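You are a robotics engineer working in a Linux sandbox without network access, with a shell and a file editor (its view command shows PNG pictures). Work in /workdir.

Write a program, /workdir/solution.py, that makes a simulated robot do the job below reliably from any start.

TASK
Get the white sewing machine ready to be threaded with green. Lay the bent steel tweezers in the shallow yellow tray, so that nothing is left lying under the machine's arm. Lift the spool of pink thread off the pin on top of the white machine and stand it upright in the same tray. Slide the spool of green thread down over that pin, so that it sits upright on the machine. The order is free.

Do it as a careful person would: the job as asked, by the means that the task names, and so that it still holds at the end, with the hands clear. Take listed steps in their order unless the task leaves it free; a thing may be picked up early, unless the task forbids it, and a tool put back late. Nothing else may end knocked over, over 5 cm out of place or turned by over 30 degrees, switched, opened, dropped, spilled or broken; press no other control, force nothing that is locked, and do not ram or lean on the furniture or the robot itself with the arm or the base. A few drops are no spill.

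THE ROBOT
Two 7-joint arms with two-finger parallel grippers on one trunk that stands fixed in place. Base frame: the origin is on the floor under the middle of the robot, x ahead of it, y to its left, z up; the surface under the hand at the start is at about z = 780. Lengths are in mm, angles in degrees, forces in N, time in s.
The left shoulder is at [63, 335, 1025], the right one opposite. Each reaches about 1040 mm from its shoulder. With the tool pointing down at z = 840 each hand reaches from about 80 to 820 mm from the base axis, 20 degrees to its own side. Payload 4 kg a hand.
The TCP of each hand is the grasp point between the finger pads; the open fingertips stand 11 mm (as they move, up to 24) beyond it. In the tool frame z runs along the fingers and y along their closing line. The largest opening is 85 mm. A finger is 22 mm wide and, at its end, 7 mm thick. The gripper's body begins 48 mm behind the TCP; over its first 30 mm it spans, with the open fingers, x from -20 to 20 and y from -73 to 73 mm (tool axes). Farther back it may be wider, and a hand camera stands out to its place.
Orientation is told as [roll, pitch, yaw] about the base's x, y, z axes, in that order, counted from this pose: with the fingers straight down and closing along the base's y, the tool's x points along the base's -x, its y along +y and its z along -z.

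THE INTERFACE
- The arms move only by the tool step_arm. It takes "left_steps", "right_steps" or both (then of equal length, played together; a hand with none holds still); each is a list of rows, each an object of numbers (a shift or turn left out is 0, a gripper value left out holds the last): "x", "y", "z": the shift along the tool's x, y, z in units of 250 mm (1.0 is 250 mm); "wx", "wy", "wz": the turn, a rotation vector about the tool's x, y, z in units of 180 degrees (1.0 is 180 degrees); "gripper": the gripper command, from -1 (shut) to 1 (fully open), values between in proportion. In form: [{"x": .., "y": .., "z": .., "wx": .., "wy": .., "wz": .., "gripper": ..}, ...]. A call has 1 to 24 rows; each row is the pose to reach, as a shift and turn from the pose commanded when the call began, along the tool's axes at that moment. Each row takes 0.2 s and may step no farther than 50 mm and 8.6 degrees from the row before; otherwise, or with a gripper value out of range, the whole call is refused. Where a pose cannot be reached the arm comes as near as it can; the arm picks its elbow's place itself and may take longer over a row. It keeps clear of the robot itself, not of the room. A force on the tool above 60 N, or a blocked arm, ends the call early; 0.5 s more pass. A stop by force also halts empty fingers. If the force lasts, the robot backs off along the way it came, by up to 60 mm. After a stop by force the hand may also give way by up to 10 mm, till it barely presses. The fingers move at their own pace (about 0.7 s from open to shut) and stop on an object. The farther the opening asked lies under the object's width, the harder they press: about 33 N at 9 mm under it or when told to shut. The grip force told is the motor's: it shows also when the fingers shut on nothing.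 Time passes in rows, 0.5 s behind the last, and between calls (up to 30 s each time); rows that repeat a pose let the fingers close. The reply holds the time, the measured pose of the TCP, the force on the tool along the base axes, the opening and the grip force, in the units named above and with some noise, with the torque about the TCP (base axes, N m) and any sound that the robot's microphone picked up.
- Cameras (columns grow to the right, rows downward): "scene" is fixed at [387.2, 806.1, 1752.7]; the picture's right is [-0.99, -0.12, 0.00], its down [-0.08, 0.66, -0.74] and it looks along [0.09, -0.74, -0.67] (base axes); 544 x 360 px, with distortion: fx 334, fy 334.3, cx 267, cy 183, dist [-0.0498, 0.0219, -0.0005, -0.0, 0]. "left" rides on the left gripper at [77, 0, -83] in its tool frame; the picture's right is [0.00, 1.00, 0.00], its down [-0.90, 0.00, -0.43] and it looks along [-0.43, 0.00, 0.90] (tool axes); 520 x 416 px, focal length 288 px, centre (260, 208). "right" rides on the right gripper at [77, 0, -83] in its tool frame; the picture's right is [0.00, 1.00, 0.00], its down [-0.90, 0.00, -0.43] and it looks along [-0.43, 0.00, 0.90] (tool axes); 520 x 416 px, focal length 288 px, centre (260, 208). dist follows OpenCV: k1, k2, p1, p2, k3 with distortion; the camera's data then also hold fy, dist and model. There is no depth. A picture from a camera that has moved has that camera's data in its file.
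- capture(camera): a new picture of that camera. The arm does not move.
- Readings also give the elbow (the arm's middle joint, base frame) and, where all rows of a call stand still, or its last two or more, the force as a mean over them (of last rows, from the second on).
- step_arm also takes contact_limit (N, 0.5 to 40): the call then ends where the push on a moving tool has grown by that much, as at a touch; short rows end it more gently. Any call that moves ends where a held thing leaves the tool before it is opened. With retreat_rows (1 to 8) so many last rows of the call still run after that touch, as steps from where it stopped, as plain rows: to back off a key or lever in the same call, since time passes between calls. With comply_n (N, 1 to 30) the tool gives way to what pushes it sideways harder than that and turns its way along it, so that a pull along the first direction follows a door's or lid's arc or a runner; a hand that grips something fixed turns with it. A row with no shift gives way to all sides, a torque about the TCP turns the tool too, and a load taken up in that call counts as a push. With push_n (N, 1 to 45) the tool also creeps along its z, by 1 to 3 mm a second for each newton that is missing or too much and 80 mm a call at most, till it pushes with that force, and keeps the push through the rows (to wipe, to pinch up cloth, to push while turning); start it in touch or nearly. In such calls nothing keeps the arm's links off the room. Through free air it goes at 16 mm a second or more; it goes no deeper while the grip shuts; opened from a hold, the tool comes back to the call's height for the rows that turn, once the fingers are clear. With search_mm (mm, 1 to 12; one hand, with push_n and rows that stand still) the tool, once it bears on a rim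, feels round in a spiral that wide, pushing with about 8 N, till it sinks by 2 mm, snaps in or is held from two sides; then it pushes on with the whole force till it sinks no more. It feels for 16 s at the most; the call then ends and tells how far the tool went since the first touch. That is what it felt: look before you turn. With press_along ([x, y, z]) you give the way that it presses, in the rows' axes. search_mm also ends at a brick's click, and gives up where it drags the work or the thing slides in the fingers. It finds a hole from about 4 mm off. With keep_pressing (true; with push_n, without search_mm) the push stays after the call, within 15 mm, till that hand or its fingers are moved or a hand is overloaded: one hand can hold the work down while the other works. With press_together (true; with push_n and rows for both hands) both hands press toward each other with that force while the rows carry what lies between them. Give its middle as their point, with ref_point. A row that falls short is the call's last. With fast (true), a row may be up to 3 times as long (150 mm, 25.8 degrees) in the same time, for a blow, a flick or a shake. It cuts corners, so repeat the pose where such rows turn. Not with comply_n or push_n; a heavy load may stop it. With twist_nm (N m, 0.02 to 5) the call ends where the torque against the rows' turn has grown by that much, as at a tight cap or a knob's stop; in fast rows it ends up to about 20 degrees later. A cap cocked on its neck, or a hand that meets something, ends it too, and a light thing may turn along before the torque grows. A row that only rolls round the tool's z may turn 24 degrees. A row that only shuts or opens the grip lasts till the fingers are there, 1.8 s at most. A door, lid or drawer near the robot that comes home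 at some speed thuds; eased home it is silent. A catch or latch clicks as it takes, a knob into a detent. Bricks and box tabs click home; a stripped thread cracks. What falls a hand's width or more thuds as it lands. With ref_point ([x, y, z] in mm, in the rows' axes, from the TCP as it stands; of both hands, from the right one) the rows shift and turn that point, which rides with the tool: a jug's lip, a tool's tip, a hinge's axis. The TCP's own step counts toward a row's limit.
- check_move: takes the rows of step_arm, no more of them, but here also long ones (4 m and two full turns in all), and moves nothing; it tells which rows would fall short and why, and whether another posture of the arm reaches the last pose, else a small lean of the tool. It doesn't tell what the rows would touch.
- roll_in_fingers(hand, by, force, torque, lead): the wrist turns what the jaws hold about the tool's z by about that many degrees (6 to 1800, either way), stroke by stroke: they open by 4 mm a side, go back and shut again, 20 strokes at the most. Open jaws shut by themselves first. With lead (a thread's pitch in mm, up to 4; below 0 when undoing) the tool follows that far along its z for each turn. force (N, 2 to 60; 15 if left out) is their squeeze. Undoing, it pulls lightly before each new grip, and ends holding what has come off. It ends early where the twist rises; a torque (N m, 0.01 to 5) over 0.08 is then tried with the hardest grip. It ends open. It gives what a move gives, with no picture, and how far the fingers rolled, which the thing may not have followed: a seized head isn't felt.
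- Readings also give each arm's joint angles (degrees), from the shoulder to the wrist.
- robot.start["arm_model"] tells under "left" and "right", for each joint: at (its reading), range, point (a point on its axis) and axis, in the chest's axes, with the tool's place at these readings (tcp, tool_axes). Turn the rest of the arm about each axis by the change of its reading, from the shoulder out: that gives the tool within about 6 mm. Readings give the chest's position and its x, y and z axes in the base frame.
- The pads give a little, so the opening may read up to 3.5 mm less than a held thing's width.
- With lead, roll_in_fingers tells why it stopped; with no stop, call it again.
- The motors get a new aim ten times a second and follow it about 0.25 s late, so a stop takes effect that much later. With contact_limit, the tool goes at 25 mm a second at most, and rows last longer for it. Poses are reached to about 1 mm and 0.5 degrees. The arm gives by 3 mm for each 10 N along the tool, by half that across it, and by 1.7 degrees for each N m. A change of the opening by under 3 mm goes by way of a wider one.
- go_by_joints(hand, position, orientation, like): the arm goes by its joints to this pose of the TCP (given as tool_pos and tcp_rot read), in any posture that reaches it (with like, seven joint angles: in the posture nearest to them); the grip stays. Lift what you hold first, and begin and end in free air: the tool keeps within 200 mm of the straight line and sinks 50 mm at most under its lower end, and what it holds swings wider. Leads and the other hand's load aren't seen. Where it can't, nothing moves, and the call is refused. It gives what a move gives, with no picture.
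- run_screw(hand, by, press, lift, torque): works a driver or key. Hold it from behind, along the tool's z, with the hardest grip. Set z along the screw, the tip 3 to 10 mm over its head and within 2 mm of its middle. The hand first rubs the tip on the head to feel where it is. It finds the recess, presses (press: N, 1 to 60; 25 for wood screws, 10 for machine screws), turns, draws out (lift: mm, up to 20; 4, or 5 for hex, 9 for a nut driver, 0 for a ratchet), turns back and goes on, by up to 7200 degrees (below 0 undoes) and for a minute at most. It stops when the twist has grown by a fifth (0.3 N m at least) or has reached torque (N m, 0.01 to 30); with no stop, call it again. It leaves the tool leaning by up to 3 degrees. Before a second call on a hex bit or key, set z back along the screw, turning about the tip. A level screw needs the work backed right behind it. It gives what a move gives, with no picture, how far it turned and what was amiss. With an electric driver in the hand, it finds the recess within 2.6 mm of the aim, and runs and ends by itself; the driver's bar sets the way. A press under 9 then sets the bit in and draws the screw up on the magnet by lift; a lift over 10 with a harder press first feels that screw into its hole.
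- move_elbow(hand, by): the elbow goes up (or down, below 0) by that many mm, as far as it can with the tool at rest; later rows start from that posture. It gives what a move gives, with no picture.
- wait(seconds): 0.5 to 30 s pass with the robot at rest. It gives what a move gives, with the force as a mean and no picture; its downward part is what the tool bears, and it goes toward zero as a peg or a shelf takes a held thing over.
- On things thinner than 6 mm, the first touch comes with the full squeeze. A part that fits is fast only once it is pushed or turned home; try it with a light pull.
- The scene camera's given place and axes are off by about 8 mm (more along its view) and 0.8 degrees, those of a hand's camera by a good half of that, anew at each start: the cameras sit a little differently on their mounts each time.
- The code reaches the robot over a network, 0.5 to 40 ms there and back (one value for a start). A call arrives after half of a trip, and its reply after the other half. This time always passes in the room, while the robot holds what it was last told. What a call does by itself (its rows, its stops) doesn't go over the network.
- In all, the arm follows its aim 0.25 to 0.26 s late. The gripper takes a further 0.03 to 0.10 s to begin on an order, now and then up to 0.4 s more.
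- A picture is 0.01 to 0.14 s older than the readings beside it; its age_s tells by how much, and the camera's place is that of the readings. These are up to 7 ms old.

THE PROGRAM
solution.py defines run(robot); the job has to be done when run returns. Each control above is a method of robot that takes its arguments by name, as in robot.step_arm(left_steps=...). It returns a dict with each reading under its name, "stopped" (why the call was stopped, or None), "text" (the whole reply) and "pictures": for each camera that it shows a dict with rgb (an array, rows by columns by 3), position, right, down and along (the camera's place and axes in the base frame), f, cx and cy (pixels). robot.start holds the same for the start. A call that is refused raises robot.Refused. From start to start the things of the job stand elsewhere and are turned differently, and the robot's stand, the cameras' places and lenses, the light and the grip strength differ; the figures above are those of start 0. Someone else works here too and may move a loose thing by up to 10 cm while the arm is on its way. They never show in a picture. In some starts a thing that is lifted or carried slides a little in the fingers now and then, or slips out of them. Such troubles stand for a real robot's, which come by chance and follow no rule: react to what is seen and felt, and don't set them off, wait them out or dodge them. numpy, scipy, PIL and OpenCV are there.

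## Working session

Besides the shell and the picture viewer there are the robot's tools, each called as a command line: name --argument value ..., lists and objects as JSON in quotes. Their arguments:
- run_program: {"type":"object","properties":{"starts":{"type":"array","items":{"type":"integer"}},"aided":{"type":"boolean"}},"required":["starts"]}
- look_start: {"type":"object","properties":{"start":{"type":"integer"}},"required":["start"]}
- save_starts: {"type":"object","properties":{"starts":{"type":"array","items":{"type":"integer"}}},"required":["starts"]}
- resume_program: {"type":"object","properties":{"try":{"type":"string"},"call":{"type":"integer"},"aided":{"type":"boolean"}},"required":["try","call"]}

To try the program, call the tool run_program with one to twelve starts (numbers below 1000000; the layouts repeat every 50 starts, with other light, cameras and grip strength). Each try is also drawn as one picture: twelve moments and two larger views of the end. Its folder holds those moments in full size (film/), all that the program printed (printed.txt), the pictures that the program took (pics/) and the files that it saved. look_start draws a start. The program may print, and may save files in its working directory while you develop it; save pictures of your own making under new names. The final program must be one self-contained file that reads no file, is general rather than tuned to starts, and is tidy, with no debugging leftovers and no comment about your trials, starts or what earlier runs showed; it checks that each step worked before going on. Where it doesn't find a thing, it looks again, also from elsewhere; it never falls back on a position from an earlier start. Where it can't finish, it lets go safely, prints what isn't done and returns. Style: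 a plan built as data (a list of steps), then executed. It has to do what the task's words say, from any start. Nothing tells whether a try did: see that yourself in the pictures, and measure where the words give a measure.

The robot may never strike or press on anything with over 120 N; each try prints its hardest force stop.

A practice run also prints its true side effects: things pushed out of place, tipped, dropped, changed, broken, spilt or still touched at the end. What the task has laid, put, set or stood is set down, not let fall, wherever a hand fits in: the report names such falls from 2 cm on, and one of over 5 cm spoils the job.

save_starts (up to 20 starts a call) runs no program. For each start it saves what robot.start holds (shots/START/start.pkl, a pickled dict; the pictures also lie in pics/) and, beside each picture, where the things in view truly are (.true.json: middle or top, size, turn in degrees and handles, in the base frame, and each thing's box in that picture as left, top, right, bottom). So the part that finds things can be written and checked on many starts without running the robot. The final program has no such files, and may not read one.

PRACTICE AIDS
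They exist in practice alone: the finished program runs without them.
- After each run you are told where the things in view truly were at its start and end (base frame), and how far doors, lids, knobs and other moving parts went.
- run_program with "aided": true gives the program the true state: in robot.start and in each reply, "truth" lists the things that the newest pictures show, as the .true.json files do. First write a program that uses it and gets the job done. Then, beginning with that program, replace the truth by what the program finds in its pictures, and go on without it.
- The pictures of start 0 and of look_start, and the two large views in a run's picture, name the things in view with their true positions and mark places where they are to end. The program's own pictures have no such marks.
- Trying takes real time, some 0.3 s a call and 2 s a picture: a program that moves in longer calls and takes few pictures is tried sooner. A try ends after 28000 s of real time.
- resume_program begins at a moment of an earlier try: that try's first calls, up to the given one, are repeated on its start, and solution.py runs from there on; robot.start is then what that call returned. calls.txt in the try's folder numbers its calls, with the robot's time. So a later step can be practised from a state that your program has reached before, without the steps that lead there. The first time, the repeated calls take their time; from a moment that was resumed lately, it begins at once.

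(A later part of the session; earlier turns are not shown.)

```bash
cd /workdir && cat mk.sh && wc -l dev/*.py && grep -n "share > 0.12" dev/*.py
```

```text
#!/bin/bash
cd /workdir; cat dev/a_head.py dev/b_arm.py dev/c_see.py dev/d_find.py dev/e_job.py "$@" > solution.py; python3 -c "import solution"
   179 dev/a_head.py
   214 dev/b_arm.py
   173 dev/c_see.py
   277 dev/d_find.py
    14 dev/e1.py
    16 dev/e2.py
    68 dev/e3.py
    68 dev/e4.py
    18 dev/e5.py
    86 dev/e6.py
   662 dev/e_job.py
     8 dev/go0.py
    40 dev/kin.py
    58 dev/lib0.py
    22 dev/r1.py
    22 dev/r2.py
    72 dev/x_log.py
     9 dev/x_res.py
    14 dev/x_stage.py
    23 dev/x_stage2.py
  2043 total
dev/d_find.py:181:    return spool(slanted if share > 0.12 and seen > 0.25 else end)
```

```bash
cd /workdir && cat dev/a_head.py dev/b_arm.py
```

```text
"""Get the white sewing machine ready to be threaded with green.

The right arm does the work and finds everything with its own camera; the left arm stands aside.
Lengths are in mm, angles in degrees, places in the base frame unless a name says otherwise.
"""
import contextlib
import copy
import functools
import itertools
import warnings
from collections import namedtuple

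import cv2
import numpy as np
from scipy.spatial.transform import Rotation as Rot

UP = np.array([0.0, 0.0, 1.0])
TOOL_AT_ZERO = np.diag([-1.0, 1.0, -1.0])
CAMERA_IN_TOOL = np.array([77.0, 0.0, -83.0])
CAMERA_TILT = 25.5
PAD_GREY = np.array([0.98, 1.0, 1.07])      # the colour of the finger pads' edges in white light

# Sizes of the things and the heights of what they rest on.
TABLE, BED, PIN_FOOT, PIN_LENGTH = 780.0, 859.0, 1071.0, 47.0
SPOOL_HEIGHT, SPOOL_RADIUS = 43.0, 14.0
SPOOLS = {"pink spool": "pink", "green spool": "green"}
TWEEZERS_LENGTH = 128.0
THINNEST = {"tweezers": 0.7, "pink spool": 20, "green spool": 20}     # under these openings the fingers are empty
TRAY_FLOOR, TRAY_RIM = 782.0, 798.0
TRAY_OUTER, TRAY_INNER = np.array([65.0, 45.0]), np.array([61.0, 41.0])

# The machine as rounded boxes (low corner, high corner, rounding); origin under the pin, x to its back.
MACHINE = [
    ([-120, -64, 700], [10, 272, BED], 12),     # bed
    ([-96, -62, 700], [30, 58, 1069], 16),      # pillar
    ([-63, 0, 985], [20, 272, 1063], 8),        # arm
    ([-56, 138, 935], [20, 272, 1063], 8),      # head
    ([-32, 186, 850], [8, 216, 950], 2),        # needle and presser foot
    ([-118, -32, 880], [-80, 26, 1040], 10),    # dials and reverse lever
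    ([-75, -85, 960], [5, -50, 1040], 10),      # handwheel
    ([-54, -2, 1060], [-38, 36, 1088], 3),      # bobbin winder
    ([-62, 125, 1055], [10, 215, 1082], 5),     # tension dial and thread guides
]
BOBBIN_MARK = np.array([-55.0, 204.5, 0.0])     # the red spot under the bobbin's cover
# What stands round it: the second machine, the wall with its shelf, the pedal, the iron and the small wares.
SURROUNDINGS = [
    ([90, -70, 700], [330, 340, 1125], 10),
    ([130, -2000, 0], [900, 2000, 2500], 0),
    ([-240, -275, 700], [-100, -175, 815], 5),
    ([-330, -2000, 700], [330, -380, 930], 10),
    ([-60, 300, 700], [330, 2000, 870], 10),
    ([-105, 400, 700], [330, 2000, 792], 2),
]
# Where the loose end of the pink thread, hanging from its spool, could catch on the machine.
THREAD_END = 170.0
SNAG_ZONE = [([-120, -85, 700], [30, 272, PIN_FOOT + THREAD_END], 10)]
# The part of the table where loose things are looked for.
WORK_AREA = [([-506, -380, 0], [80, 600, 2000], 0)]
# The table top and the robot's own uprights, in the base frame.
FIXTURES = [
    ([-2000, -2000, 0], [2000, 2000, TABLE], 0),
    ([-300, -110, 0], [-20, 110, 2000], 50),
    ([0, -395, 0], [125, -270, 950], 55),
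]
LEFT_SHOULDER = [([0, 270, 0], [125, 395, 1120], 55)]
UNEXPLORED = [([150, -2000, 0], [2000, 2000, 1130], 0)]


class Failure(Exception):
    """A step that could not be done."""


# ---------------------------------------------------------------- geometry

def heading(yaw):
    return np.array([np.cos(np.radians(yaw)), np.sin(np.radians(yaw)), 0.0])


def yaw_of(direction):
    return float(np.degrees(np.arctan2(direction[1], direction[0])))


def unit(vector):
    return vector / np.linalg.norm(vector, axis=-1, keepdims=True)


def about_z(yaw):
    return np.column_stack([heading(yaw), heading(yaw + 90), UP])


def at_height(point, z):
    return np.array([point[0], point[1], z], float)


def wrapped(angle, period=360):
    return (angle + period / 2) % period - period / 2


def aim(yaw, dip):
    """Tool axes for fingers that point along yaw, dip under the horizon, close level and have the camera on top."""
    cos, sin = np.cos(np.radians(dip)), np.sin(np.radians(dip))
    x, z = heading(yaw) * sin + UP * cos, heading(yaw) * cos - UP * sin
    return np.column_stack([x, np.cross(z, x), z])


def viewpoint(target, yaw, dip, distance):
    """The tool pose whose camera sees target along yaw, dip under the horizon, a little above the picture's middle."""
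    rot = aim(yaw, dip - CAMERA_TILT + 7)
    return target - aim(yaw, dip)[:, 2] * distance - rot @ CAMERA_IN_TOOL, rot


def apart(poses, others):
    """How unlike two lists of poses are; a degree counts as 3 mm."""
    return max(np.linalg.norm(pos - other) + 3 * np.degrees(Rot.from_matrix(rot.T @ turned).magnitude())
               for (pos, rot), (other, turned) in zip(poses, others))


def fingertip_reach(gap):
    """How far the fingertips stand beyond the TCP; they swing forward as they shut."""
    return np.sqrt(57.5 ** 2 - (gap / 2 - 5.5) ** 2) - 33


def block(*spans, n=3):
    return list(itertools.product(*[np.linspace(a, b, n) for a, b in spans]))


@functools.lru_cache
def hand_points(gap):
    """Points on the outside of the hand, in the tool frame."""
    tip, points = fingertip_reach(gap), []
    for side in (1, -1):
        points += [(x, side * y, z) for x in (-11, 11) for y in (gap / 2, gap / 2 + 7)
                   for z in np.linspace(tip, tip - 37, 7)]
        points += [(x, side * y, tip) for x in (-4, 4) for y in (gap / 2, gap / 2 + 7)]
        points += [(x, side * ((gap / 2 + 32) * (1 - t) + 68 * t), (tip - 51) * (1 - t) - 78 * t)
                   for x in (-13.5, 13.5) for t in np.linspace(0, 1, 6)]
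        points += block((-13.5, 13.5), (side * 30, side * 62), (-80, -90), n=2)
        points += block((-20, 20), (side * 13, side * (gap / 2 + 14)), (tip - 44, -80))
    points += block((-35, -63), (-17, 17), (-77, -120), n=2)
    points += [(-63, y, z) for y in np.linspace(-17, 17, 5) for z in (-77, -84, -91, -100)]
    points += block((40, 85), (-45, 45), (-135, -165))
    points += [(x, y, z) for y in (-14, 14) for x, z in ((63, -90), (89, -78), (101, -104), (75, -116))]
    points += [(45 * np.cos(a), 45 * np.sin(a), z) for z in (-100, -140, -180) for a in np.arange(12) * np.pi / 6]
    return np.array(points, float)


def placed_boxes(boxes, origin=(0, 0, 0), yaw=0):
    return [(np.array(origin, float), about_z(yaw), np.add(low, r), np.subtract(high, r), r) for low, high, r in boxes]


def clearance(boxes, points):
    """Distance from each point to the nearest box, below zero inside one."""
    nearest = np.full(points.shape[:-1], np.inf)
    for origin, axes, low, high, rounding in boxes:
        local = (points - origin) @ axes
        out = np.maximum(low - local, local - high)
        distance = np.linalg.norm(np.maximum(out, 0), axis=-1) + np.minimum(out.max(-1), 0) - rounding
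        nearest = np.minimum(nearest, distance)
    return nearest


def least_clearance(boxes, points, enough):
    """The least distance between any point and any box, or enough if it is more."""
    low, high = points.reshape(-1, 3).min(axis=0), points.reshape(-1, 3).max(axis=0)
    near = [box for box in boxes if clearance([box], (low + high) / 2) < np.linalg.norm(high - low) / 2 + enough]
    return min(enough, clearance(near, points).min())


def hidden(boxes, eye, points):
    """Whether a box stands between the eye and each point."""
    blocked = np.zeros(points.shape[:-1], bool)
    for origin, axes, low, high, rounding in boxes:
        start, way = (eye - origin) @ axes, (points - eye) @ axes + 1e-9
        one, other = (low - rounding - start) / way, (high + rounding - start) / way
        enter, leave = np.minimum(one, other).max(-1), np.maximum(one, other).min(-1)
        blocked |= (enter < leave) & (enter < 1) & (leave > 0)
    return blocked


# ---------------------------------------------------------------- the arm

class Kinematics:
    """Forward and inverse kinematics of one arm, for many postures at once."""

    def __init__(self, start, side):
        model, chest = start["arm_model"][side], np.array(start["chest position"])
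        self.at = np.array(model["at"])
        self.low, self.high = np.array(model["range"]).T
        self.axis = np.array(model["axis"]) / np.linalg.norm(model["axis"], axis=1, keepdims=True)
        self.point = np.array(model["point"]) + chest
        self.tcp = np.array(model["tcp"]) + chest
        self.tool = Rot.from_matrix(np.array(model["tool_axes"]).T).as_matrix()

    def forward(self, q):
        """TCP, tool axes, joint points and Jacobian (lengths in units of 300 mm)."""
        q = np.atleast_2d(q)
        rot, shift = np.tile(np.eye(3), (len(q), 1, 1)), np.zeros((len(q), 3))
        points, axes = [], []
        for j in range(7):
            points.append(rot @ self.point[j] + shift)
            axes.append(rot @ self.axis[j])
            angle, cross = np.radians(q[:, j] - self.at[j])[:, None, None], np.cross(np.eye(3), self.axis[j])
            rot = rot @ (np.eye(3) + np.sin(angle) * cross + (1 - np.cos(angle)) * (cross @ cross))
            shift = points[-1] - rot @ self.point[j]
        tcp, points, axes = rot @ self.tcp + shift, np.stack(points, 1), np.stack(axes, 1)
        return tcp, rot @ self.tool, points, np.concatenate([np.cross(axes, tcp[:, None] - points) / 300, axes], 2)

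    def solve(self, pos, rot, q, rounds):
        """Postures near q that reach the poses, and which of them do."""
        for _ in range(rounds):
            tcp, tool, _, jac = self.forward(q)
            error = np.hstack([(pos - tcp) / 300, Rot.from_matrix(rot @ tool.transpose(0, 2, 1)).as_rotvec()])
            normal = jac.transpose(0, 2, 1) @ jac + 2e-3 * np.eye(6)
            step = (jac @ np.linalg.solve(normal, error[..., None]))[..., 0]
            step /= np.maximum(1, np.abs(step).max(1, keepdims=True) / 0.4)
            q = np.clip(q + np.degrees(step), self.low + 1, self.high - 1)
        return q, np.linalg.norm(error, axis=1) < 0.005

    def link_points(self, q):
        """Points along the middle of the upper arm, the forearm and the wrist."""
        tcp, tool, points, _ = self.forward(q)
        chain = [points[:, 1], points[:, 3], points[:, 5], tcp - 190 * tool[:, :, 2]]
        return np.stack([a + (b - a) * t for a, b in zip(chain, chain[1:]) for t in np.linspace(0.2, 1, 5)], 1)

    def strain(self, q):
        """A cost that grows near the joints' limits and near singular postures."""
        margin = np.minimum(q - self.low, self.high - q)
        weakest = np.linalg.svd(self.forward(q)[3], compute_uv=False)[:, -1]
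        return (np.maximum(0, 1 - margin / 20) ** 2).sum(1) * 60 + np.maximum(0, 1 - weakest / 0.2) ** 2 * 30


class Arm:
    """One arm: planned moves by its joints, straight moves of the tool, and the fingers."""
    LINK_RADIUS = 52

    def __init__(self, robot, side, obstacles):
        self.robot, self.side, self.obstacles = robot, side, obstacles
        self.kinematics = Kinematics(robot.start, side)
        self.random = np.random.default_rng(0)
        self.reply = robot.start
        self.pos, self.rot = self.measured()    # the pose that is commanded
        self.load = []                          # points on what the hand holds, in the tool frame

    def reading(self, name):
        return np.array(self.reply[f"{self.side}_{name}"], float)

    def measured(self):
        turn = Rot.from_euler("xyz", self.reading("tcp_rot"), degrees=True)
        return self.reading("tool_pos"), turn.as_matrix() @ TOOL_AT_ZERO

    @property
    def gap(self):
        return float(self.reading("finger_gap"))

    def step(self, rows, **options):
        self.reply = self.robot.step_arm(**{f"{self.side}_steps": rows}, **options)
        if self.reply["stopped"]:
            self.pos, self.rot = self.measured()
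        return not self.reply["stopped"]

    def line(self, pos, rot=None, stride=25, **options):
        """Move the tool straight to a pose; False if it was stopped on the way."""
        rot = self.rot if rot is None else rot
        while True:
            shift = self.rot.T @ (pos - self.pos)
            turn = Rot.from_matrix(self.rot.T @ rot).as_rotvec(degrees=True)
            count = int(max(np.linalg.norm(shift) / stride, np.linalg.norm(turn) / 5)) + 1
            shares = np.arange(1, min(count, 24) + 1) / count
            rows = [dict(zip(("x", "y", "z", "wx", "wy", "wz"), (np.r_[shift / 250, turn / 180] * s).tolist()))
                    for s in shares]
            if not self.step(rows, **options):
                return False
            self.pos = self.pos + self.rot @ shift * shares[-1]
            self.rot = self.rot @ Rot.from_rotvec(turn * shares[-1], degrees=True).as_matrix()
            if count <= 24:
                return True

    def rest(self):
        self.reply = self.robot.wait(seconds=0.5)

    def trim(self):
        """Take out what is left between the commanded and the measured pose."""
        wanted = self.pos, self.rot
        self.rest()
        self.pos, self.rot = self.measured()
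        self.line(*wanted)

    def grip(self, *gaps):
        """Move the fingers through these openings."""
        self.step([{"gripper": float(np.clip(gap / 42.5 - 1, -1, 1))} for gap in gaps])

    def link_clearance(self, q):
        points = self.kinematics.link_points(q)
        tcp, tool, joints, _ = self.kinematics.forward(q)
        hand = tcp[:, None] - tool[:, None, :, 2] * np.array([0, 60, 120])[:, None]
        upper = np.concatenate([joints[:, 1:2], points[:, :4]], 1)
        own = np.linalg.norm(hand[:, :, None] - upper[:, None], axis=-1).min((1, 2)) - 160
        return np.minimum(own, clearance(self.obstacles(), points[:, 1:]).min(1) - self.LINK_RADIUS)

    def postures(self, options):
        """For options (cost, poses) the postures from which the poses can be passed in turn, cheapest first."""
        if not options:
            return []
        kin, now = self.kinematics, self.reading("joint angles")
        each = int(np.clip(1500 // len(options), 8, 60))
        owner = np.repeat(np.arange(len(options)), each)
        easy = np.array([0, 45, 0, 95, 0, 0, 0])
        q = easy + self.random.normal(size=(len(owner), 7)) * [45, 20, 35, 25, 50, 40, 60]
        q[::each] = now
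        cost, first = np.array([option[0] for option in options], float)[owner], None
        strain = np.zeros(len(owner))
        for k in range(len(options[0][1])):
            pos, rot = (np.array([option[1][k][i] for option in options])[owner] for i in (0, 1))
            before = q
            q, good = kin.solve(pos, rot, q, 20 if k else 45)
            first = first if k else q
            room = self.link_clearance(q)
            good &= (room > 15) & (np.minimum(q - kin.low, kin.high - q).min(1) > 4)
            if k:
                good &= np.abs(q - before).max(1) < 50
            strain = np.maximum(strain, kin.strain(q) + np.maximum(0, 70 - room) * 0.5)
            owner, q, first, cost, strain = (a[good] for a in (owner, q, first, cost, strain))
            if not len(owner):
                return []
        cost += strain + np.abs(first - now).max(1) * 0.1 + np.abs(first - easy) @ [0.03, 0.1, 0.08, 0, 0.06, 0, 0.06]
        return [(owner[i], first[i]) for i in np.argsort(cost)]

    def room(self, q):
        """The least room round the arm, the hand and what it may hold, in each posture."""
        tcp, tool, _, _ = self.kinematics.forward(q)
        points = tcp[:, None] + np.vstack([hand_points(self.gap)[::2], *self.load]) @ tool.transpose(0, 2, 1)
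        return np.minimum(self.link_clearance(q), clearance(self.obstacles(), points).min(1))

    def is_free(self, *postures):
        """Whether the way keeps 35 mm of room; near its two ends it may be as tight as they are."""
        legs = [np.linspace(a, b, int(np.abs(b - a).max() / 2) + 2) for a, b in zip(postures, postures[1:])]
        room = self.room(np.vstack(legs))
        steps = np.arange(len(room))
        needed = np.minimum(35, np.minimum(room[0] - 2 + steps, room[-1] - 2 + steps[::-1]))
        return bool((room >= needed).all())

    def route(self, goal):
        """Postures that lead to the goal with room to spare, or None."""
        now = self.reading("joint angles")
        if self.is_free(now, goal):
            return [goal]
        share = self.random.uniform(0, 1, (600, 1))
        vias = now + (goal - now) * share + self.random.normal(size=(600, 7)) * self.random.uniform(4, 30, (600, 1))
        vias = np.clip(vias, self.kinematics.low + 5, self.kinematics.high - 5)
        vias = vias[self.room(vias) > 60]
        length = np.linalg.norm(vias - now, axis=1) + np.linalg.norm(vias - goal, axis=1)
        firsts, lasts = [], []
        for via in vias[np.argsort(length)]:
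            outward, onward = self.is_free(now, via), self.is_free(via, goal)
            pairs = [[via, last] for last in lasts if outward] + [[first, via] for first in firsts if onward]
            for way in [[via]] * (outward and onward) + pairs[:6]:
                if self.is_free(now, *way, goal):
                    return [*way, goal]
            firsts += [via] * outward
            lasts += [via] * onward
        return None

    def swing(self, goal, pose=None):
        """Go straight in joint space, in pieces short enough for the robot to take them as they are."""
        now = self.reading("joint angles")
        tcp = self.kinematics.forward(np.linspace(now, goal, 21))[0]
        bulge = np.linalg.norm(tcp - np.linspace(tcp[0], tcp[-1], 21), axis=1).max()
        if bulge > 110 or tcp[:, 2].min() < min(tcp[0, 2], tcp[-1, 2]) - 30:
            return self.swing((now + goal) / 2) and self.swing(goal, pose)
        pos, rot = pose or [a[0] for a in self.kinematics.forward(goal)[:2]]
        with warnings.catch_warnings():
            warnings.simplefilter("ignore")
            angles = Rot.from_matrix(rot @ TOOL_AT_ZERO).as_euler("xyz", degrees=True)
        try:
            self.reply = self.robot.go_by_joints(hand=self.side, position=pos.tolist(), orientation=angles.tolist(),
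                                                 like=goal.tolist())
        except self.robot.Refused:
            return False
        self.pos, self.rot = self.measured() if self.reply["stopped"] else (pos, rot)
        return not self.reply["stopped"]

    def travel(self, options):
        """Go to the first pose of the best option (cost, poses, ...) that can be carried out, and return it."""
        ranked = self.postures(options)
        for index, goal in [ranked[k * k] for k in range(12) if k * k < len(ranked)]:
            route, before = self.route(goal), self.reply
            if route and all(self.swing(via) for via in route[:-1]) and self.swing(goal, options[index][1][0]):
                return options[index]
            if self.reply is not before and self.reply["stopped"]:
                break
        return None
```

```bash
cd /workdir && cat dev/c_see.py dev/d_find.py
```

```text
# ---------------------------------------------------------------- pictures

Outline = namedtuple("Outline", "pixels normals tinted shown")


class View:
    """A picture of the hand camera. mount corrects its place in the tool frame and its roll, gains its colour cast."""
    GLARE = 0.45    # pixels by which what is bright spills over an edge

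    def __init__(self, picture, gap, mount=(0, 0, 0, 0), gains=1):
        self.rgb = np.minimum(picture["rgb"] * gains, 255).astype(np.float32)
        self.white = cv2.GaussianBlur(self.rgb.min(axis=2), (0, 0), 0.6)
        red, green, blue = cv2.GaussianBlur(self.rgb, (0, 0), 0.8).transpose(2, 0, 1)
        greenness, pinkness = 5 * (green - np.maximum(red, blue)) + 30, 1.5 * (red - green) - 10
        self.plain = 200 - np.clip(np.maximum(greenness, pinkness), 0, 200)
        self.focal, self.centre = picture["f"], np.array([picture["cx"], picture["cy"]]) - 0.5
        self.gap = gap
        self.given_axes = np.column_stack([picture["right"], picture["down"], picture["along"]])
        tilt = heading(CAMERA_TILT)
        self.tool_rot = self.given_axes @ np.array([[0, 1, 0], [-tilt[0], 0, -tilt[1]], [-tilt[1], 0, tilt[0]]])
        self.tool_pos = np.array(picture["position"]) - self.tool_rot @ CAMERA_IN_TOOL
        self.set_mount(mount)
        self.clear = np.ones(self.white.shape, np.float32)

    def set_mount(self, mount):
        self.position = self.from_tool(CAMERA_IN_TOOL + mount[:3])
        self.axes = self.given_axes @ about_z(mount[3])

    def from_tool(self, points):
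        return self.tool_pos + np.asarray(points, float) @ self.tool_rot.T

    def project(self, points):
        local = (np.asarray(points, float) - self.position) @ self.axes
        return self.centre + self.focal * local[..., :2] / np.maximum(local[..., 2:], 1)

    def on_plane(self, pixels, z):
        """Where the rays through the pixels meet a level plane; far away for those that miss it."""
        flat = (np.asarray(pixels, float) - self.centre) / self.focal
        rays = np.concatenate([flat, np.ones_like(flat[..., :1])], -1) @ self.axes.T
        length = (z - self.position[2]) / rays[..., 2:]
        return self.position + rays * np.where(length > 0, length, 1e5)

    def sample(self, image, pixels):
        return cv2.remap(image, pixels.astype(np.float32), None, cv2.INTER_LINEAR, borderValue=0)

    def hide(self, points):
        """Leave out the part of the picture that these points enclose."""
        hull = cv2.convexHull(np.round(self.project(points)).astype(np.int32))
        cv2.fillConvexPoly(self.clear, hull, 0)

    def hide_hand(self):
        half, tip = self.gap / 2, fingertip_reach(self.gap)
        for side in (1, -1):
            pad = block((-11, 11), (half - 0.5, half + 7.5), (tip + 0.5, tip - 38), n=2)
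            pad += block((-8, 8), (half, half + 16), (tip - 4, tip - 38), n=2)
            links = block((-14, 14), (half + 6, half + 40), (tip - 38, tip - 50), n=2)
            links += block((-20, 20), (half + 4, half + 20), (tip - 38, tip - 50), n=2)
            links += block((-20, 20), (5, 80), (-72, -80), n=2)
            for part in (pad, links):
                self.hide(self.from_tool(np.array(part) * [1, side, 1]))
        self.hide(self.from_tool(block((-32, 32), (-40, 40), (-66, -80), n=2)))

    def trace(self, points, tangents, darker, tinted=False, shown=True):
        """Points on edges as pixels, each with a normal toward the darker or, if tinted, more coloured side."""
        pixels = self.project(points)
        along = unit(self.project(points + 0.1 * tangents) - pixels + 1e-9)
        normals = along[:, ::-1] * [1, -1]
        toward = np.sum((self.project(points + 0.1 * darker) - pixels) * normals, axis=1, keepdims=True)
        return Outline(pixels, normals * np.where(toward < 0, -1, 1), tinted, shown)

    def edges(self, outline, reach):
        """How far along each normal the nearest fall in brightness lies, if there is one, and if it is in view."""
        offsets = np.arange(-reach - 1, reach + 1.1, 0.5)
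        places = outline.pixels[:, None] + offsets[:, None] * outline.normals[:, None]
        tinted = np.reshape(outline.tinted, (-1, 1))
        profile = np.where(tinted, self.sample(self.plain, places), self.sample(self.white, places))
        fall = (profile[:, :-2] - profile[:, 2:]) / (profile.mean(axis=1, keepdims=True) + 40)
        best = 1 + np.argmax((fall * np.exp(-0.5 * (offsets[1:-1] / reach) ** 2))[:, 1:-1], axis=1)
        before, peak, after = (fall[np.arange(len(fall)), best + k] for k in (-1, 0, 1))
        between = np.clip((after - before) / np.maximum(2 * (2 * peak - before - after), 1e-6), -1, 1)
        either_side = places[:, len(offsets) // 2 + np.array([-2, 2])]
        seen = outline.shown & (self.sample(self.clear, either_side).min(axis=1) > 0.99)
        return offsets[best + 1] + between / 2 - self.GLARE, seen & (peak > 0.04), seen


def support(view, outline, values, reach):
    """The share of an outline's visible points that lie on an edge, and how many are visible."""
    offset, found, seen = view.edges(outline(values), reach)
    return float(np.sum(found * np.exp(-2 * (offset / reach) ** 2)) / max(seen.sum(), 1)), float(seen.mean())


def fit_outline(view, outline, guesses, spread, reach=4, least_seen=0.5):
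    """Move the most promising guesses, within spread, till the outline lies on edges; the best (support, values)."""
    def rated(values, reach):
        share, seen = support(view, outline, values, reach)
        return share * min(1, seen / least_seen), values

    def refined(guess):
        free = np.diag(spread)[:, np.array(spread) > 0]
        moved = np.zeros(free.shape[1])
        for span in (reach, reach, 3, 2, 2, 2):
            now = outline(guess + free @ moved)
            offset, found, _ = view.edges(now, span)
            nudged = [outline(guess + free @ moved + step * 0.01) for step in free.T]
            slopes = np.column_stack([np.sum((other.pixels - now.pixels) * now.normals, 1) * 100 for other in nudged])
            weights = found / (1 + (2.5 * offset / span) ** 2)
            moved += np.linalg.solve((slopes.T * weights) @ slopes + np.eye(len(moved)),
                                     (slopes.T * weights) @ offset - moved)
        return rated(guess + free @ moved, 2)

    ranked = sorted((rated(np.array(guess, float), reach) for guess in guesses), key=lambda item: -item[0])
    return max((refined(guess) for _, guess in ranked[:4]), key=lambda item: item[0], default=(0, None))


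def segment(start, end, darker, count):
    """A straight edge as rows of point, tangent and direction to its darker side."""
    start, end = np.array(start, float), np.array(end, float)
    return np.hstack([np.linspace(start, end, count), np.tile(np.r_[unit(end - start), darker], (count, 1))])


def finger_outline(view, mount):
    half, tip = view.gap / 2, fingertip_reach(view.gap)
    edges = np.vstack([segment((-11, half, tip - 7), (-11, half, tip - 35), (1, 1, 0), 14),
                       segment((-5, half - 0.2, tip), (5, half - 0.2, tip), (0, 1, -1), 8),
                       segment((10, half + 1.5, tip - 1.5), (10, half + 5.5, tip - 1.5), (0, 0, -1), 8),
                       segment((11, half + 6.6, tip - 3), (11, half + 6.6, tip - 7), (0, -1, 0), 5),
                       segment((-11, half + 1, tip - 37.3), (-11, half + 5, tip - 37.3), (0, 0, 1), 6)])
    edges = np.vstack([edges, edges * ([1, -1, 1] * 3)])
    moved = copy.copy(view)
    moved.set_mount(mount)
    return moved.trace(view.from_tool(edges[:, :3]), edges[:, 3:6] @ view.tool_rot.T, edges[:, 6:] @ view.tool_rot.T)


def spool_outline(view, middle, axis):
    """The hole and the rim of the end that faces the camera, and the border of the thread."""
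    sight = view.position - middle
    axis = unit(axis) * (1 if sight @ axis >= 0 else -1)
    near = unit(sight - axis * (sight @ axis))
    side = np.cross(axis, near)

    def arc(height, radius, first, last, count, darker):
        angles = np.radians(np.linspace(first, last, count))[:, None]
        out = near * np.cos(angles) + side * np.sin(angles)
        points = middle + axis * height + out * radius
        return np.hstack([points, np.cross(axis, out), out * darker[0] + axis * darker[1]])

    top, rim, thread = SPOOL_HEIGHT / 2, SPOOL_RADIUS - 0.3, SPOOL_RADIUS - 1
    grazing = heading(np.degrees(np.arccos(min(1, thread / (sight @ near + 1e-6)))))
    end = np.vstack([arc(top, 3.5, 0, 330, 12, (-1, 0)), arc(top, rim, 110, 250, 10, (1, 0)),
                     arc(top - 1.2, rim, -60, 60, 14, (1, -1))])
    body = [arc(2.7 - top, thread, -60, 60, 14, (0, 1))]
    for out in (near * grazing[0] + side * grazing[1] * sign for sign in (1, -1)):
        body.append(segment(middle + out * thread + axis * (5 - top), middle + out * thread + axis * 4, -out, 7))
    edges = np.vstack([end, *body])
    on_body, points = np.arange(len(edges)) >= len(end), edges[:, :3] - middle
    past_end = points + (sight - points) * ((top - points @ axis) / ((sight - points) @ axis + 1e-6))[:, None]
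    shown = ~on_body | (np.linalg.norm(past_end - axis * top, axis=1) > rim + 0.5)
    return view.trace(edges[:, :3], edges[:, 3:6], edges[:, 6:], on_body, shown)


def tray_outline(view, x, y, yaw):
    """The tray's silhouette: the foot of the walls that face the camera, and the rim of the others."""
    middle, edges = np.array([x, y, 0]), []
    for k in range(4):
        out, along = heading(yaw + 90 * k), heading(yaw + 90 * k + 90)
        wall = middle + out * TRAY_OUTER[k % 2]
        wall += UP * TABLE if (view.position - wall) @ out > 0 else UP * TRAY_RIM - out * 0.8
        half = along * (TRAY_OUTER[1 - k % 2] - 4)
        edges.append(segment(wall - half, wall + half, -out, 20))
    edges = np.vstack(edges)
    return view.trace(edges[:, :3], edges[:, 3:6], edges[:, 6:])


# ---------------------------------------------------------------- finding things

class Thing(namedtuple("Thing", "middle axis")):
    """Where a thing is, and the way its long axis points."""

    @property
    def yaw(self):
        return yaw_of(self.axis)

    def moved(self, shift, rot):
        return type(self)(shift + rot @ self.middle, rot @ self.axis)

    def relative_to(self, shift, rot):
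        return self.moved(-rot.T @ shift, rot.T)

    def along(self, *distances):
        return self.middle + np.array(distances)[:, None] * self.axis

    def boxes(self):
        return placed_boxes(self.shape, self.middle, self.yaw)


class Spool(Thing):
    """Its axis points to its top, the end with the label."""

    @property
    def upright(self):
        return self.axis[2] > 0.9

    @property
    def lying(self):
        return abs(self.axis[2]) < 0.7

    @property
    def shape(self):
        half = np.roll([SPOOL_HEIGHT / 2, SPOOL_RADIUS, SPOOL_RADIUS], 0 if self.lying else 2)
        return [(-half, half, 5)]

    def points(self):
        return np.vstack([self.along(-22, 0, 22) + side for side in block((-12, 12), (-14, 14), (-12, 12), n=2)])


class Tweezers(Thing):
    shape = [([-TWEEZERS_LENGTH / 2, -4, -4], [TWEEZERS_LENGTH / 2, 4, 7], 2)]

    def points(self):
        return self.along(*np.linspace(-TWEEZERS_LENGTH / 2, TWEEZERS_LENGTH / 2, 17))


class Tray(Thing):
    """Its middle is that of its floor."""
    shape = [([61, -45, -20], [65, 45, 16], 0), ([-65, -45, -20], [-61, 45, 16], 0),
             ([-65, 41, -20], [65, 45, 16], 0), ([-65, -45, -20], [65, -41, 16], 0)]

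    def inside(self, points):
        """How far inside the walls each point lies."""
        return (TRAY_INNER - np.abs((points - self.middle) @ about_z(self.yaw))[..., :2]).min(axis=-1)

    def diagonals(self):
        return [self.yaw + turn for turn in (33, -33, 147, -147)]


def colour_mask(view, colour, paleness=0.7):
    red, green, blue = cv2.GaussianBlur(view.rgb, (0, 0), 0.8).transpose(2, 0, 1)
    if colour == "pink":
        mask = (red > 1.6 * green + 8) & (blue > 0.75 * green) & (blue < red)
    elif colour == "green":
        mask = (green > 1.04 * red + 1) & (green > 1.15 * blue + 1) & (2 * green > 1.17 * (red + blue)) & (red < 130)
    else:
        mask = (blue < paleness * green) & (red > 0.92 * green) & (red < 1.45 * green) & (green > 30)
    return (mask & (view.clear > 0)).astype(np.uint8)


def blobs(mask, least):
    """The pixels of each patch of a mask."""
    count, labels, stats, _ = cv2.connectedComponentsWithStats(mask)
    return [np.argwhere(labels == k)[:, ::-1] for k in range(1, count) if stats[k, cv2.CC_STAT_AREA] >= least]


def find_mount(view):
    """How the camera sits on the hand, from the outline of the fingertips: roughly first, then closely."""
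    mount, outline = np.zeros(4), functools.partial(finger_outline, view)
    for across, along, count, reach in ((15, 24, 9, 12), (3, 6, 7, 4)):
        shifts = block((-across, across), (-across, across), (-along, along), n=count)
        shifts = shifts @ (view.given_axes.T @ view.tool_rot)
        share, mount = fit_outline(view, outline, mount + np.c_[shifts, np.zeros(len(shifts))], [5, 5, 5, 0.5], reach)
    return mount if share > 0.6 else None


def find_gains(view):
    """The factors that take out the picture's colour cast, from the grey edges of the finger pads."""
    half, tip = view.gap / 2, fingertip_reach(view.gap)
    edge = np.array(block((11, 11), (half + 2, half + 5), (tip - 8, tip - 32), n=7))
    grey = np.median(view.sample(view.rgb, view.project(view.from_tool([edge, edge * [1, -1, 1]]))), axis=(0, 1))
    return PAD_GREY * grey[1] / grey


def find_facing(view, pin):
    """How the machine is turned, from where the bobbin's red spot lies round its pin."""
    yaws, sizes = np.arange(-45, 45, 0.3), np.arange(0.94, 1.06, 0.005)
    points = at_height(pin, BED) + np.array([[about_z(yaw) @ BOBBIN_MARK * size for yaw in yaws] for size in sizes])
    red, green, _ = cv2.GaussianBlur(view.rgb, (0, 0), 0.8).transpose(2, 0, 1)
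    redness = view.sample(view.clear * (red - green) / (red + green + 40), view.project(points))
    spots = (cv2.GaussianBlur(redness, (0, 0), 1.5) - cv2.GaussianBlur(redness, (0, 0), 6)).max(axis=0)
    return float(yaws[spots.argmax()]) if spots.max() > 0.04 else None


def thread_share(view, mask, spool):
    """How much of the thread that faces the camera has the colour."""
    sight = view.position - spool.middle
    axis = spool.axis * np.sign(sight @ spool.axis)
    near = unit(sight - axis * (sight @ axis))
    points = [spool.middle + 13 * (near * np.cos(a) + np.cross(axis, near) * np.sin(a)) + axis * height
              for a in np.linspace(-0.6, 0.6, 7) for height in np.linspace(-12, 4, 7)]
    return float(view.sample(mask.astype(np.float32), view.project(points)[None]).mean())


def hole_depth(view, end, axis):
    """How much darker than its surroundings the middle of a spool's end is; None where that end does not show."""
    sight = unit(view.position - end)
    one = unit(np.cross(axis, sight))
    ring = np.array([one * x + np.cross(axis, one) * y for x, y, _ in map(heading, range(0, 360, 30))])
    centres = end + np.vstack([ring * radius for radius in (0, 1.5, 3)])[:, None]
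    hole, label = (view.project(centres + ring * radius) for radius in (1.5, 6.5))
    if sight @ axis < 0.3 or view.sample(view.clear, hole).min() < 0.99:
        return None
    inner, outer = (view.sample(view.white, pixels) + 5 for pixels in (hole, label))
    return 1 - (inner.mean(axis=1) / np.percentile(outer, 25, axis=1)).min()


def top_first(view, spool, expected):
    """The spool with its axis toward the end that has the hole; the expected way where no end shows."""
    axis = spool.axis * np.sign((view.position - spool.middle) @ spool.axis)
    depth = hole_depth(view, spool.middle + axis * SPOOL_HEIGHT / 2, axis)
    return spool._replace(axis=axis if (axis @ expected >= 0 if depth is None else depth > 0.15) else -axis)


def find_spools(view, colour, levels, rests, expected=UP):
    """Spools of a colour that stand or lie on one of the levels, best first; rests(point, level) says where."""
    def outline(values):
        return spool_outline(view, values[:3], values[3:])

    mask, found = colour_mask(view, colour), []
    for pixels, level in itertools.product(blobs(mask, 8), levels):
        places = [view.on_plane(pixels.mean(axis=0), level + height) for height in (14, 0, 7, 21)]
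        pixel = np.linalg.norm(places[0] - view.position) / view.focal
        if not rests(places[0], level) or not 50 < len(pixels) * pixel ** 2 < 2600:
            continue
        starts = [([np.r_[place[:2], level + SPOOL_HEIGHT / 2, UP] for place in places], [10, 10, 0.3, 0, 0, 0])]
        starts += [([np.r_[places[0] + heading(yaw + turn) * shift, heading(yaw + turn)] for turn in (0, 15, 30, 45)
                     for shift in range(-12, 13, 4)], [10, 10, 0.5, 0.3, 0.3, 0]) for yaw in (0, 60, 120)]
        for guesses, spread in starts:
            share, values = fit_outline(view, outline, guesses, spread, reach=4 + 2 // pixel)
            spool = Spool(values[:3], unit(values[3:]))
            thread = thread_share(view, mask, spool)
            if min(share, thread) > 0.5:
                found.append((share + thread, spool if level == PIN_FOOT else top_first(view, spool, expected)))
    return [spool for _, spool in sorted(found, key=lambda item: -item[0])]


def find_held_spool(view):
    """The spool between the fingers, in the tool frame. Where no thread shows, it points at the camera."""
    def spool(values):
        end, axis = values[:3], unit(values[3:] if len(values) > 3 else CAMERA_IN_TOOL - values)
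        return Spool(end - axis * SPOOL_HEIGHT / 2, axis)

    def outline(values):
        return spool_outline(view, *spool(values).moved(view.tool_pos, view.tool_rot))

    def thread(values):
        whole = outline(values)
        return whole._replace(shown=whole.shown & whole.tinted)

    ends = [(x, 0, z) for x in range(-14, 21, 2) for z in range(-14, 23, 4)]
    share, end = fit_outline(view, outline, ends, [6, 1, 6], reach=5)
    if share < 0.4:
        return None
    guesses = [np.r_[end, aim(0, dip)[2]] for dip in range(-10, 80, 4)]
    _, slanted = fit_outline(view, outline, guesses, [6, 1, 6, 0.2, 0.01, 0.2], reach=6, least_seen=1)
    share, seen = support(view, thread, slanted, 2)
    return spool(slanted if share > 0.12 and seen > 0.25 else end)


def find_tray(view, last, rests):
    """The tray, also where only a corner of it shows at the place where it was last seen."""
    def outline(values):
        return tray_outline(view, *values)

    def yellow_share(values):
        floor = np.array(block((-58, 58), (-38, 38), (0, 0), n=7)) @ about_z(values[2]).T
        pixels = view.project(at_height(values, TRAY_FLOOR) + floor)[None]
        return view.sample(yellow, pixels).sum() / max(view.sample(view.clear, pixels).sum(), 1)

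    def has_walls(values):
        middle, shade = at_height(values, TRAY_FLOOR), []
        for k in range(4):
            out, along = heading(values[2] + 90 * k), heading(values[2] + 90 * k + 90)
            foot = middle + out * TRAY_INNER[k % 2] + along * np.linspace(-30, 30, 9)[:, None]
            wall, floor = view.project(foot + UP * 9)[None], view.project(foot - out * 15)[None]
            seen = view.sample(view.clear, wall) * view.sample(view.clear, floor) > 0.99
            if unit(view.position - foot[4]) @ out < -0.25 and seen.sum() > 2:
                ratio = view.sample(view.rgb, wall)[..., 1] / (view.sample(view.rgb, floor)[..., 1] + 1)
                shade.append(np.percentile(ratio[seen], 30))
        return min(shade, default=1) < 0.8

    yellow, fits = colour_mask(view, "yellow", 0.82).astype(np.float32), []
    for paleness in (0.6, 0.7, 0.78):
        mask = cv2.morphologyEx(colour_mask(view, "yellow", paleness), cv2.MORPH_CLOSE, np.ones((5, 5)))
        for pixels in blobs(mask, 150):
            middle, size, yaw = cv2.minAreaRect(view.on_plane(pixels, TABLE + 9)[:, :2].astype(np.float32))
            if 50 < min(size) < 125 and 90 < max(size) < 170 and rests(at_height(middle, TABLE), TABLE):
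                guesses = [(middle[0] + x, middle[1] + y, yaw + turn + 90 * k) for k in (0, 1) for turn in (0, -6, 6)
                           for x in (0, -7, 7) for y in (0, -7, 7)]
                fits.append(fit_outline(view, outline, guesses, [10, 10, 8], least_seen=0.6))
    fits = [fit for fit in fits if yellow_share(fit[1]) > 0.5 and has_walls(fit[1])]
    if last:
        guesses = [(last.middle[0] + x, last.middle[1] + y, last.yaw) for x in (0, -5, 5) for y in (0, -5, 5)]
        fit = fit_outline(view, outline, guesses, [6, 6, 3], reach=5, least_seen=0.25)
        fits += [fit] if yellow_share(fit[1]) > 0.1 else []
    share, values = max(fits, key=lambda fit: fit[0], default=(0, None))
    return Tray(at_height(values, TRAY_FLOOR), heading(values[2])) if share > 0.58 else None


def surface_marks(view, points, possible, boxes):
    """How much each point of a level grid stands out from the ground round it, and which are in view."""
    pixels = view.project(points)
    flat = view.sample(view.rgb, pixels)
    ground = cv2.medianBlur(flat.astype(np.uint8), 25).astype(np.float32)
    darker = (ground - flat) / (ground.mean(axis=2, keepdims=True) + 30)
    seen = possible & (view.sample(view.clear, pixels) > 0.99) & (ground.max(axis=2) > 45)
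    seen[seen] = ~hidden(boxes, view.position, points[seen]) & ~hidden(boxes, view.position, points[seen] - 3.5 * UP)
    if points[0, 0, 2] > BED:
        contrast = darker.max(axis=2).clip(0)
    else:
        tint, ground_tint = (np.ptp(image, axis=2) / (image.max(axis=2) + 30) for image in (flat, ground))
        contrast = np.abs(darker).max(axis=2) * (tint < ground_tint + 0.1)
    seen = cv2.erode(seen.astype(np.float32), np.ones((5, 5)))
    contrast = cv2.morphologyEx(contrast * seen, cv2.MORPH_CLOSE, np.ones((7, 7)))     # glints leave holes
    return contrast ** 2 / (contrast ** 2 + 0.1 ** 2), seen


def fit_ends(view, tweezers, boxes):
    """Slide the tweezers along their line to where the picture shows edges that run with it."""
    steps = np.arange(-TWEEZERS_LENGTH / 2 - 40, TWEEZERS_LENGTH / 2 + 40.1, 0.5)
    points = tweezers.along(*steps) + np.arange(-9, 9.1, 0.5)[:, None, None] * np.cross(UP, tweezers.axis)
    pixels = view.project(points)
    strip = cv2.GaussianBlur(np.log(view.sample(view.rgb, pixels) + 30), (0, 0), sigmaX=2.5, sigmaY=1)
    across, along = (np.abs(slope).max(axis=2) for slope in np.gradient(strip, axis=(0, 1)))
    edges = (across - 1.5 * along).clip(0).max(axis=0)
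    seen = (view.sample(view.clear, pixels) * ~hidden(boxes, view.position, points)).min(axis=0) > 0.99
    typical = np.percentile(edges * seen, 90) * 0.15 + 0.003
    fits = np.correlate((edges / (edges + typical) - 0.5) * seen, np.ones(int(2 * TWEEZERS_LENGTH) + 1), "valid")
    return Tweezers(tweezers.along(np.flatnonzero(fits > fits.max() - 1.5).mean() / 2 - 40)[0], tweezers.axis)


def find_tweezers(view, around, reach, rests, boxes):
    """The strip of the tweezers' size that stands out most from the level surface round a point, and how clearly."""
    steps = np.arange(-reach, reach + 1.0)
    points = around + np.stack(np.meshgrid(steps, steps, [4.0]), -1)[:, :, 0]
    possible = rests(points, around[2])
    layers = np.dstack([*surface_marks(view, points, possible, boxes), possible]).astype(np.float32)
    half, best = int(TWEEZERS_LENGTH / 2), (0, None)
    for yaw in np.arange(0, 180, 1.5):
        turn = cv2.getRotationMatrix2D((reach, reach), yaw, 1)
        mark, seen, can = cv2.split(cv2.warpAffine(layers, turn, possible.shape))
        band = cv2.blur(mark, (1, 9))
        ridge = band - np.maximum(np.roll(band, 13, 0), np.roll(band, -13, 0))
        quarter = cv2.blur(np.minimum(ridge, 0.6), (half // 2 + 1, 3))
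        before, *parts, after = (np.roll(quarter, shift * half // 4, 1) for shift in (-6, -3, -1, 1, 3, 6))
        score = np.mean(parts, axis=0) + 0.5 * np.minimum(*parts[1:3]) + 0.2 * cv2.blur(ridge, (2 * half + 1, 1))
        score -= 0.5 * np.maximum(before, after).clip(0)
        score *= (cv2.blur(seen, (2 * half + 1, 9)) > 0.6) & (cv2.blur(can, (2 * half + 1, 1)) > 0.9)
        row, column = np.unravel_index(score.argmax(), score.shape)
        if score[row, column] > best[0]:
            middle = around + about_z(yaw) @ [column - reach, row - reach, 4]
            best = float(score[row, column]), Tweezers(middle, heading(yaw))
    return best
```

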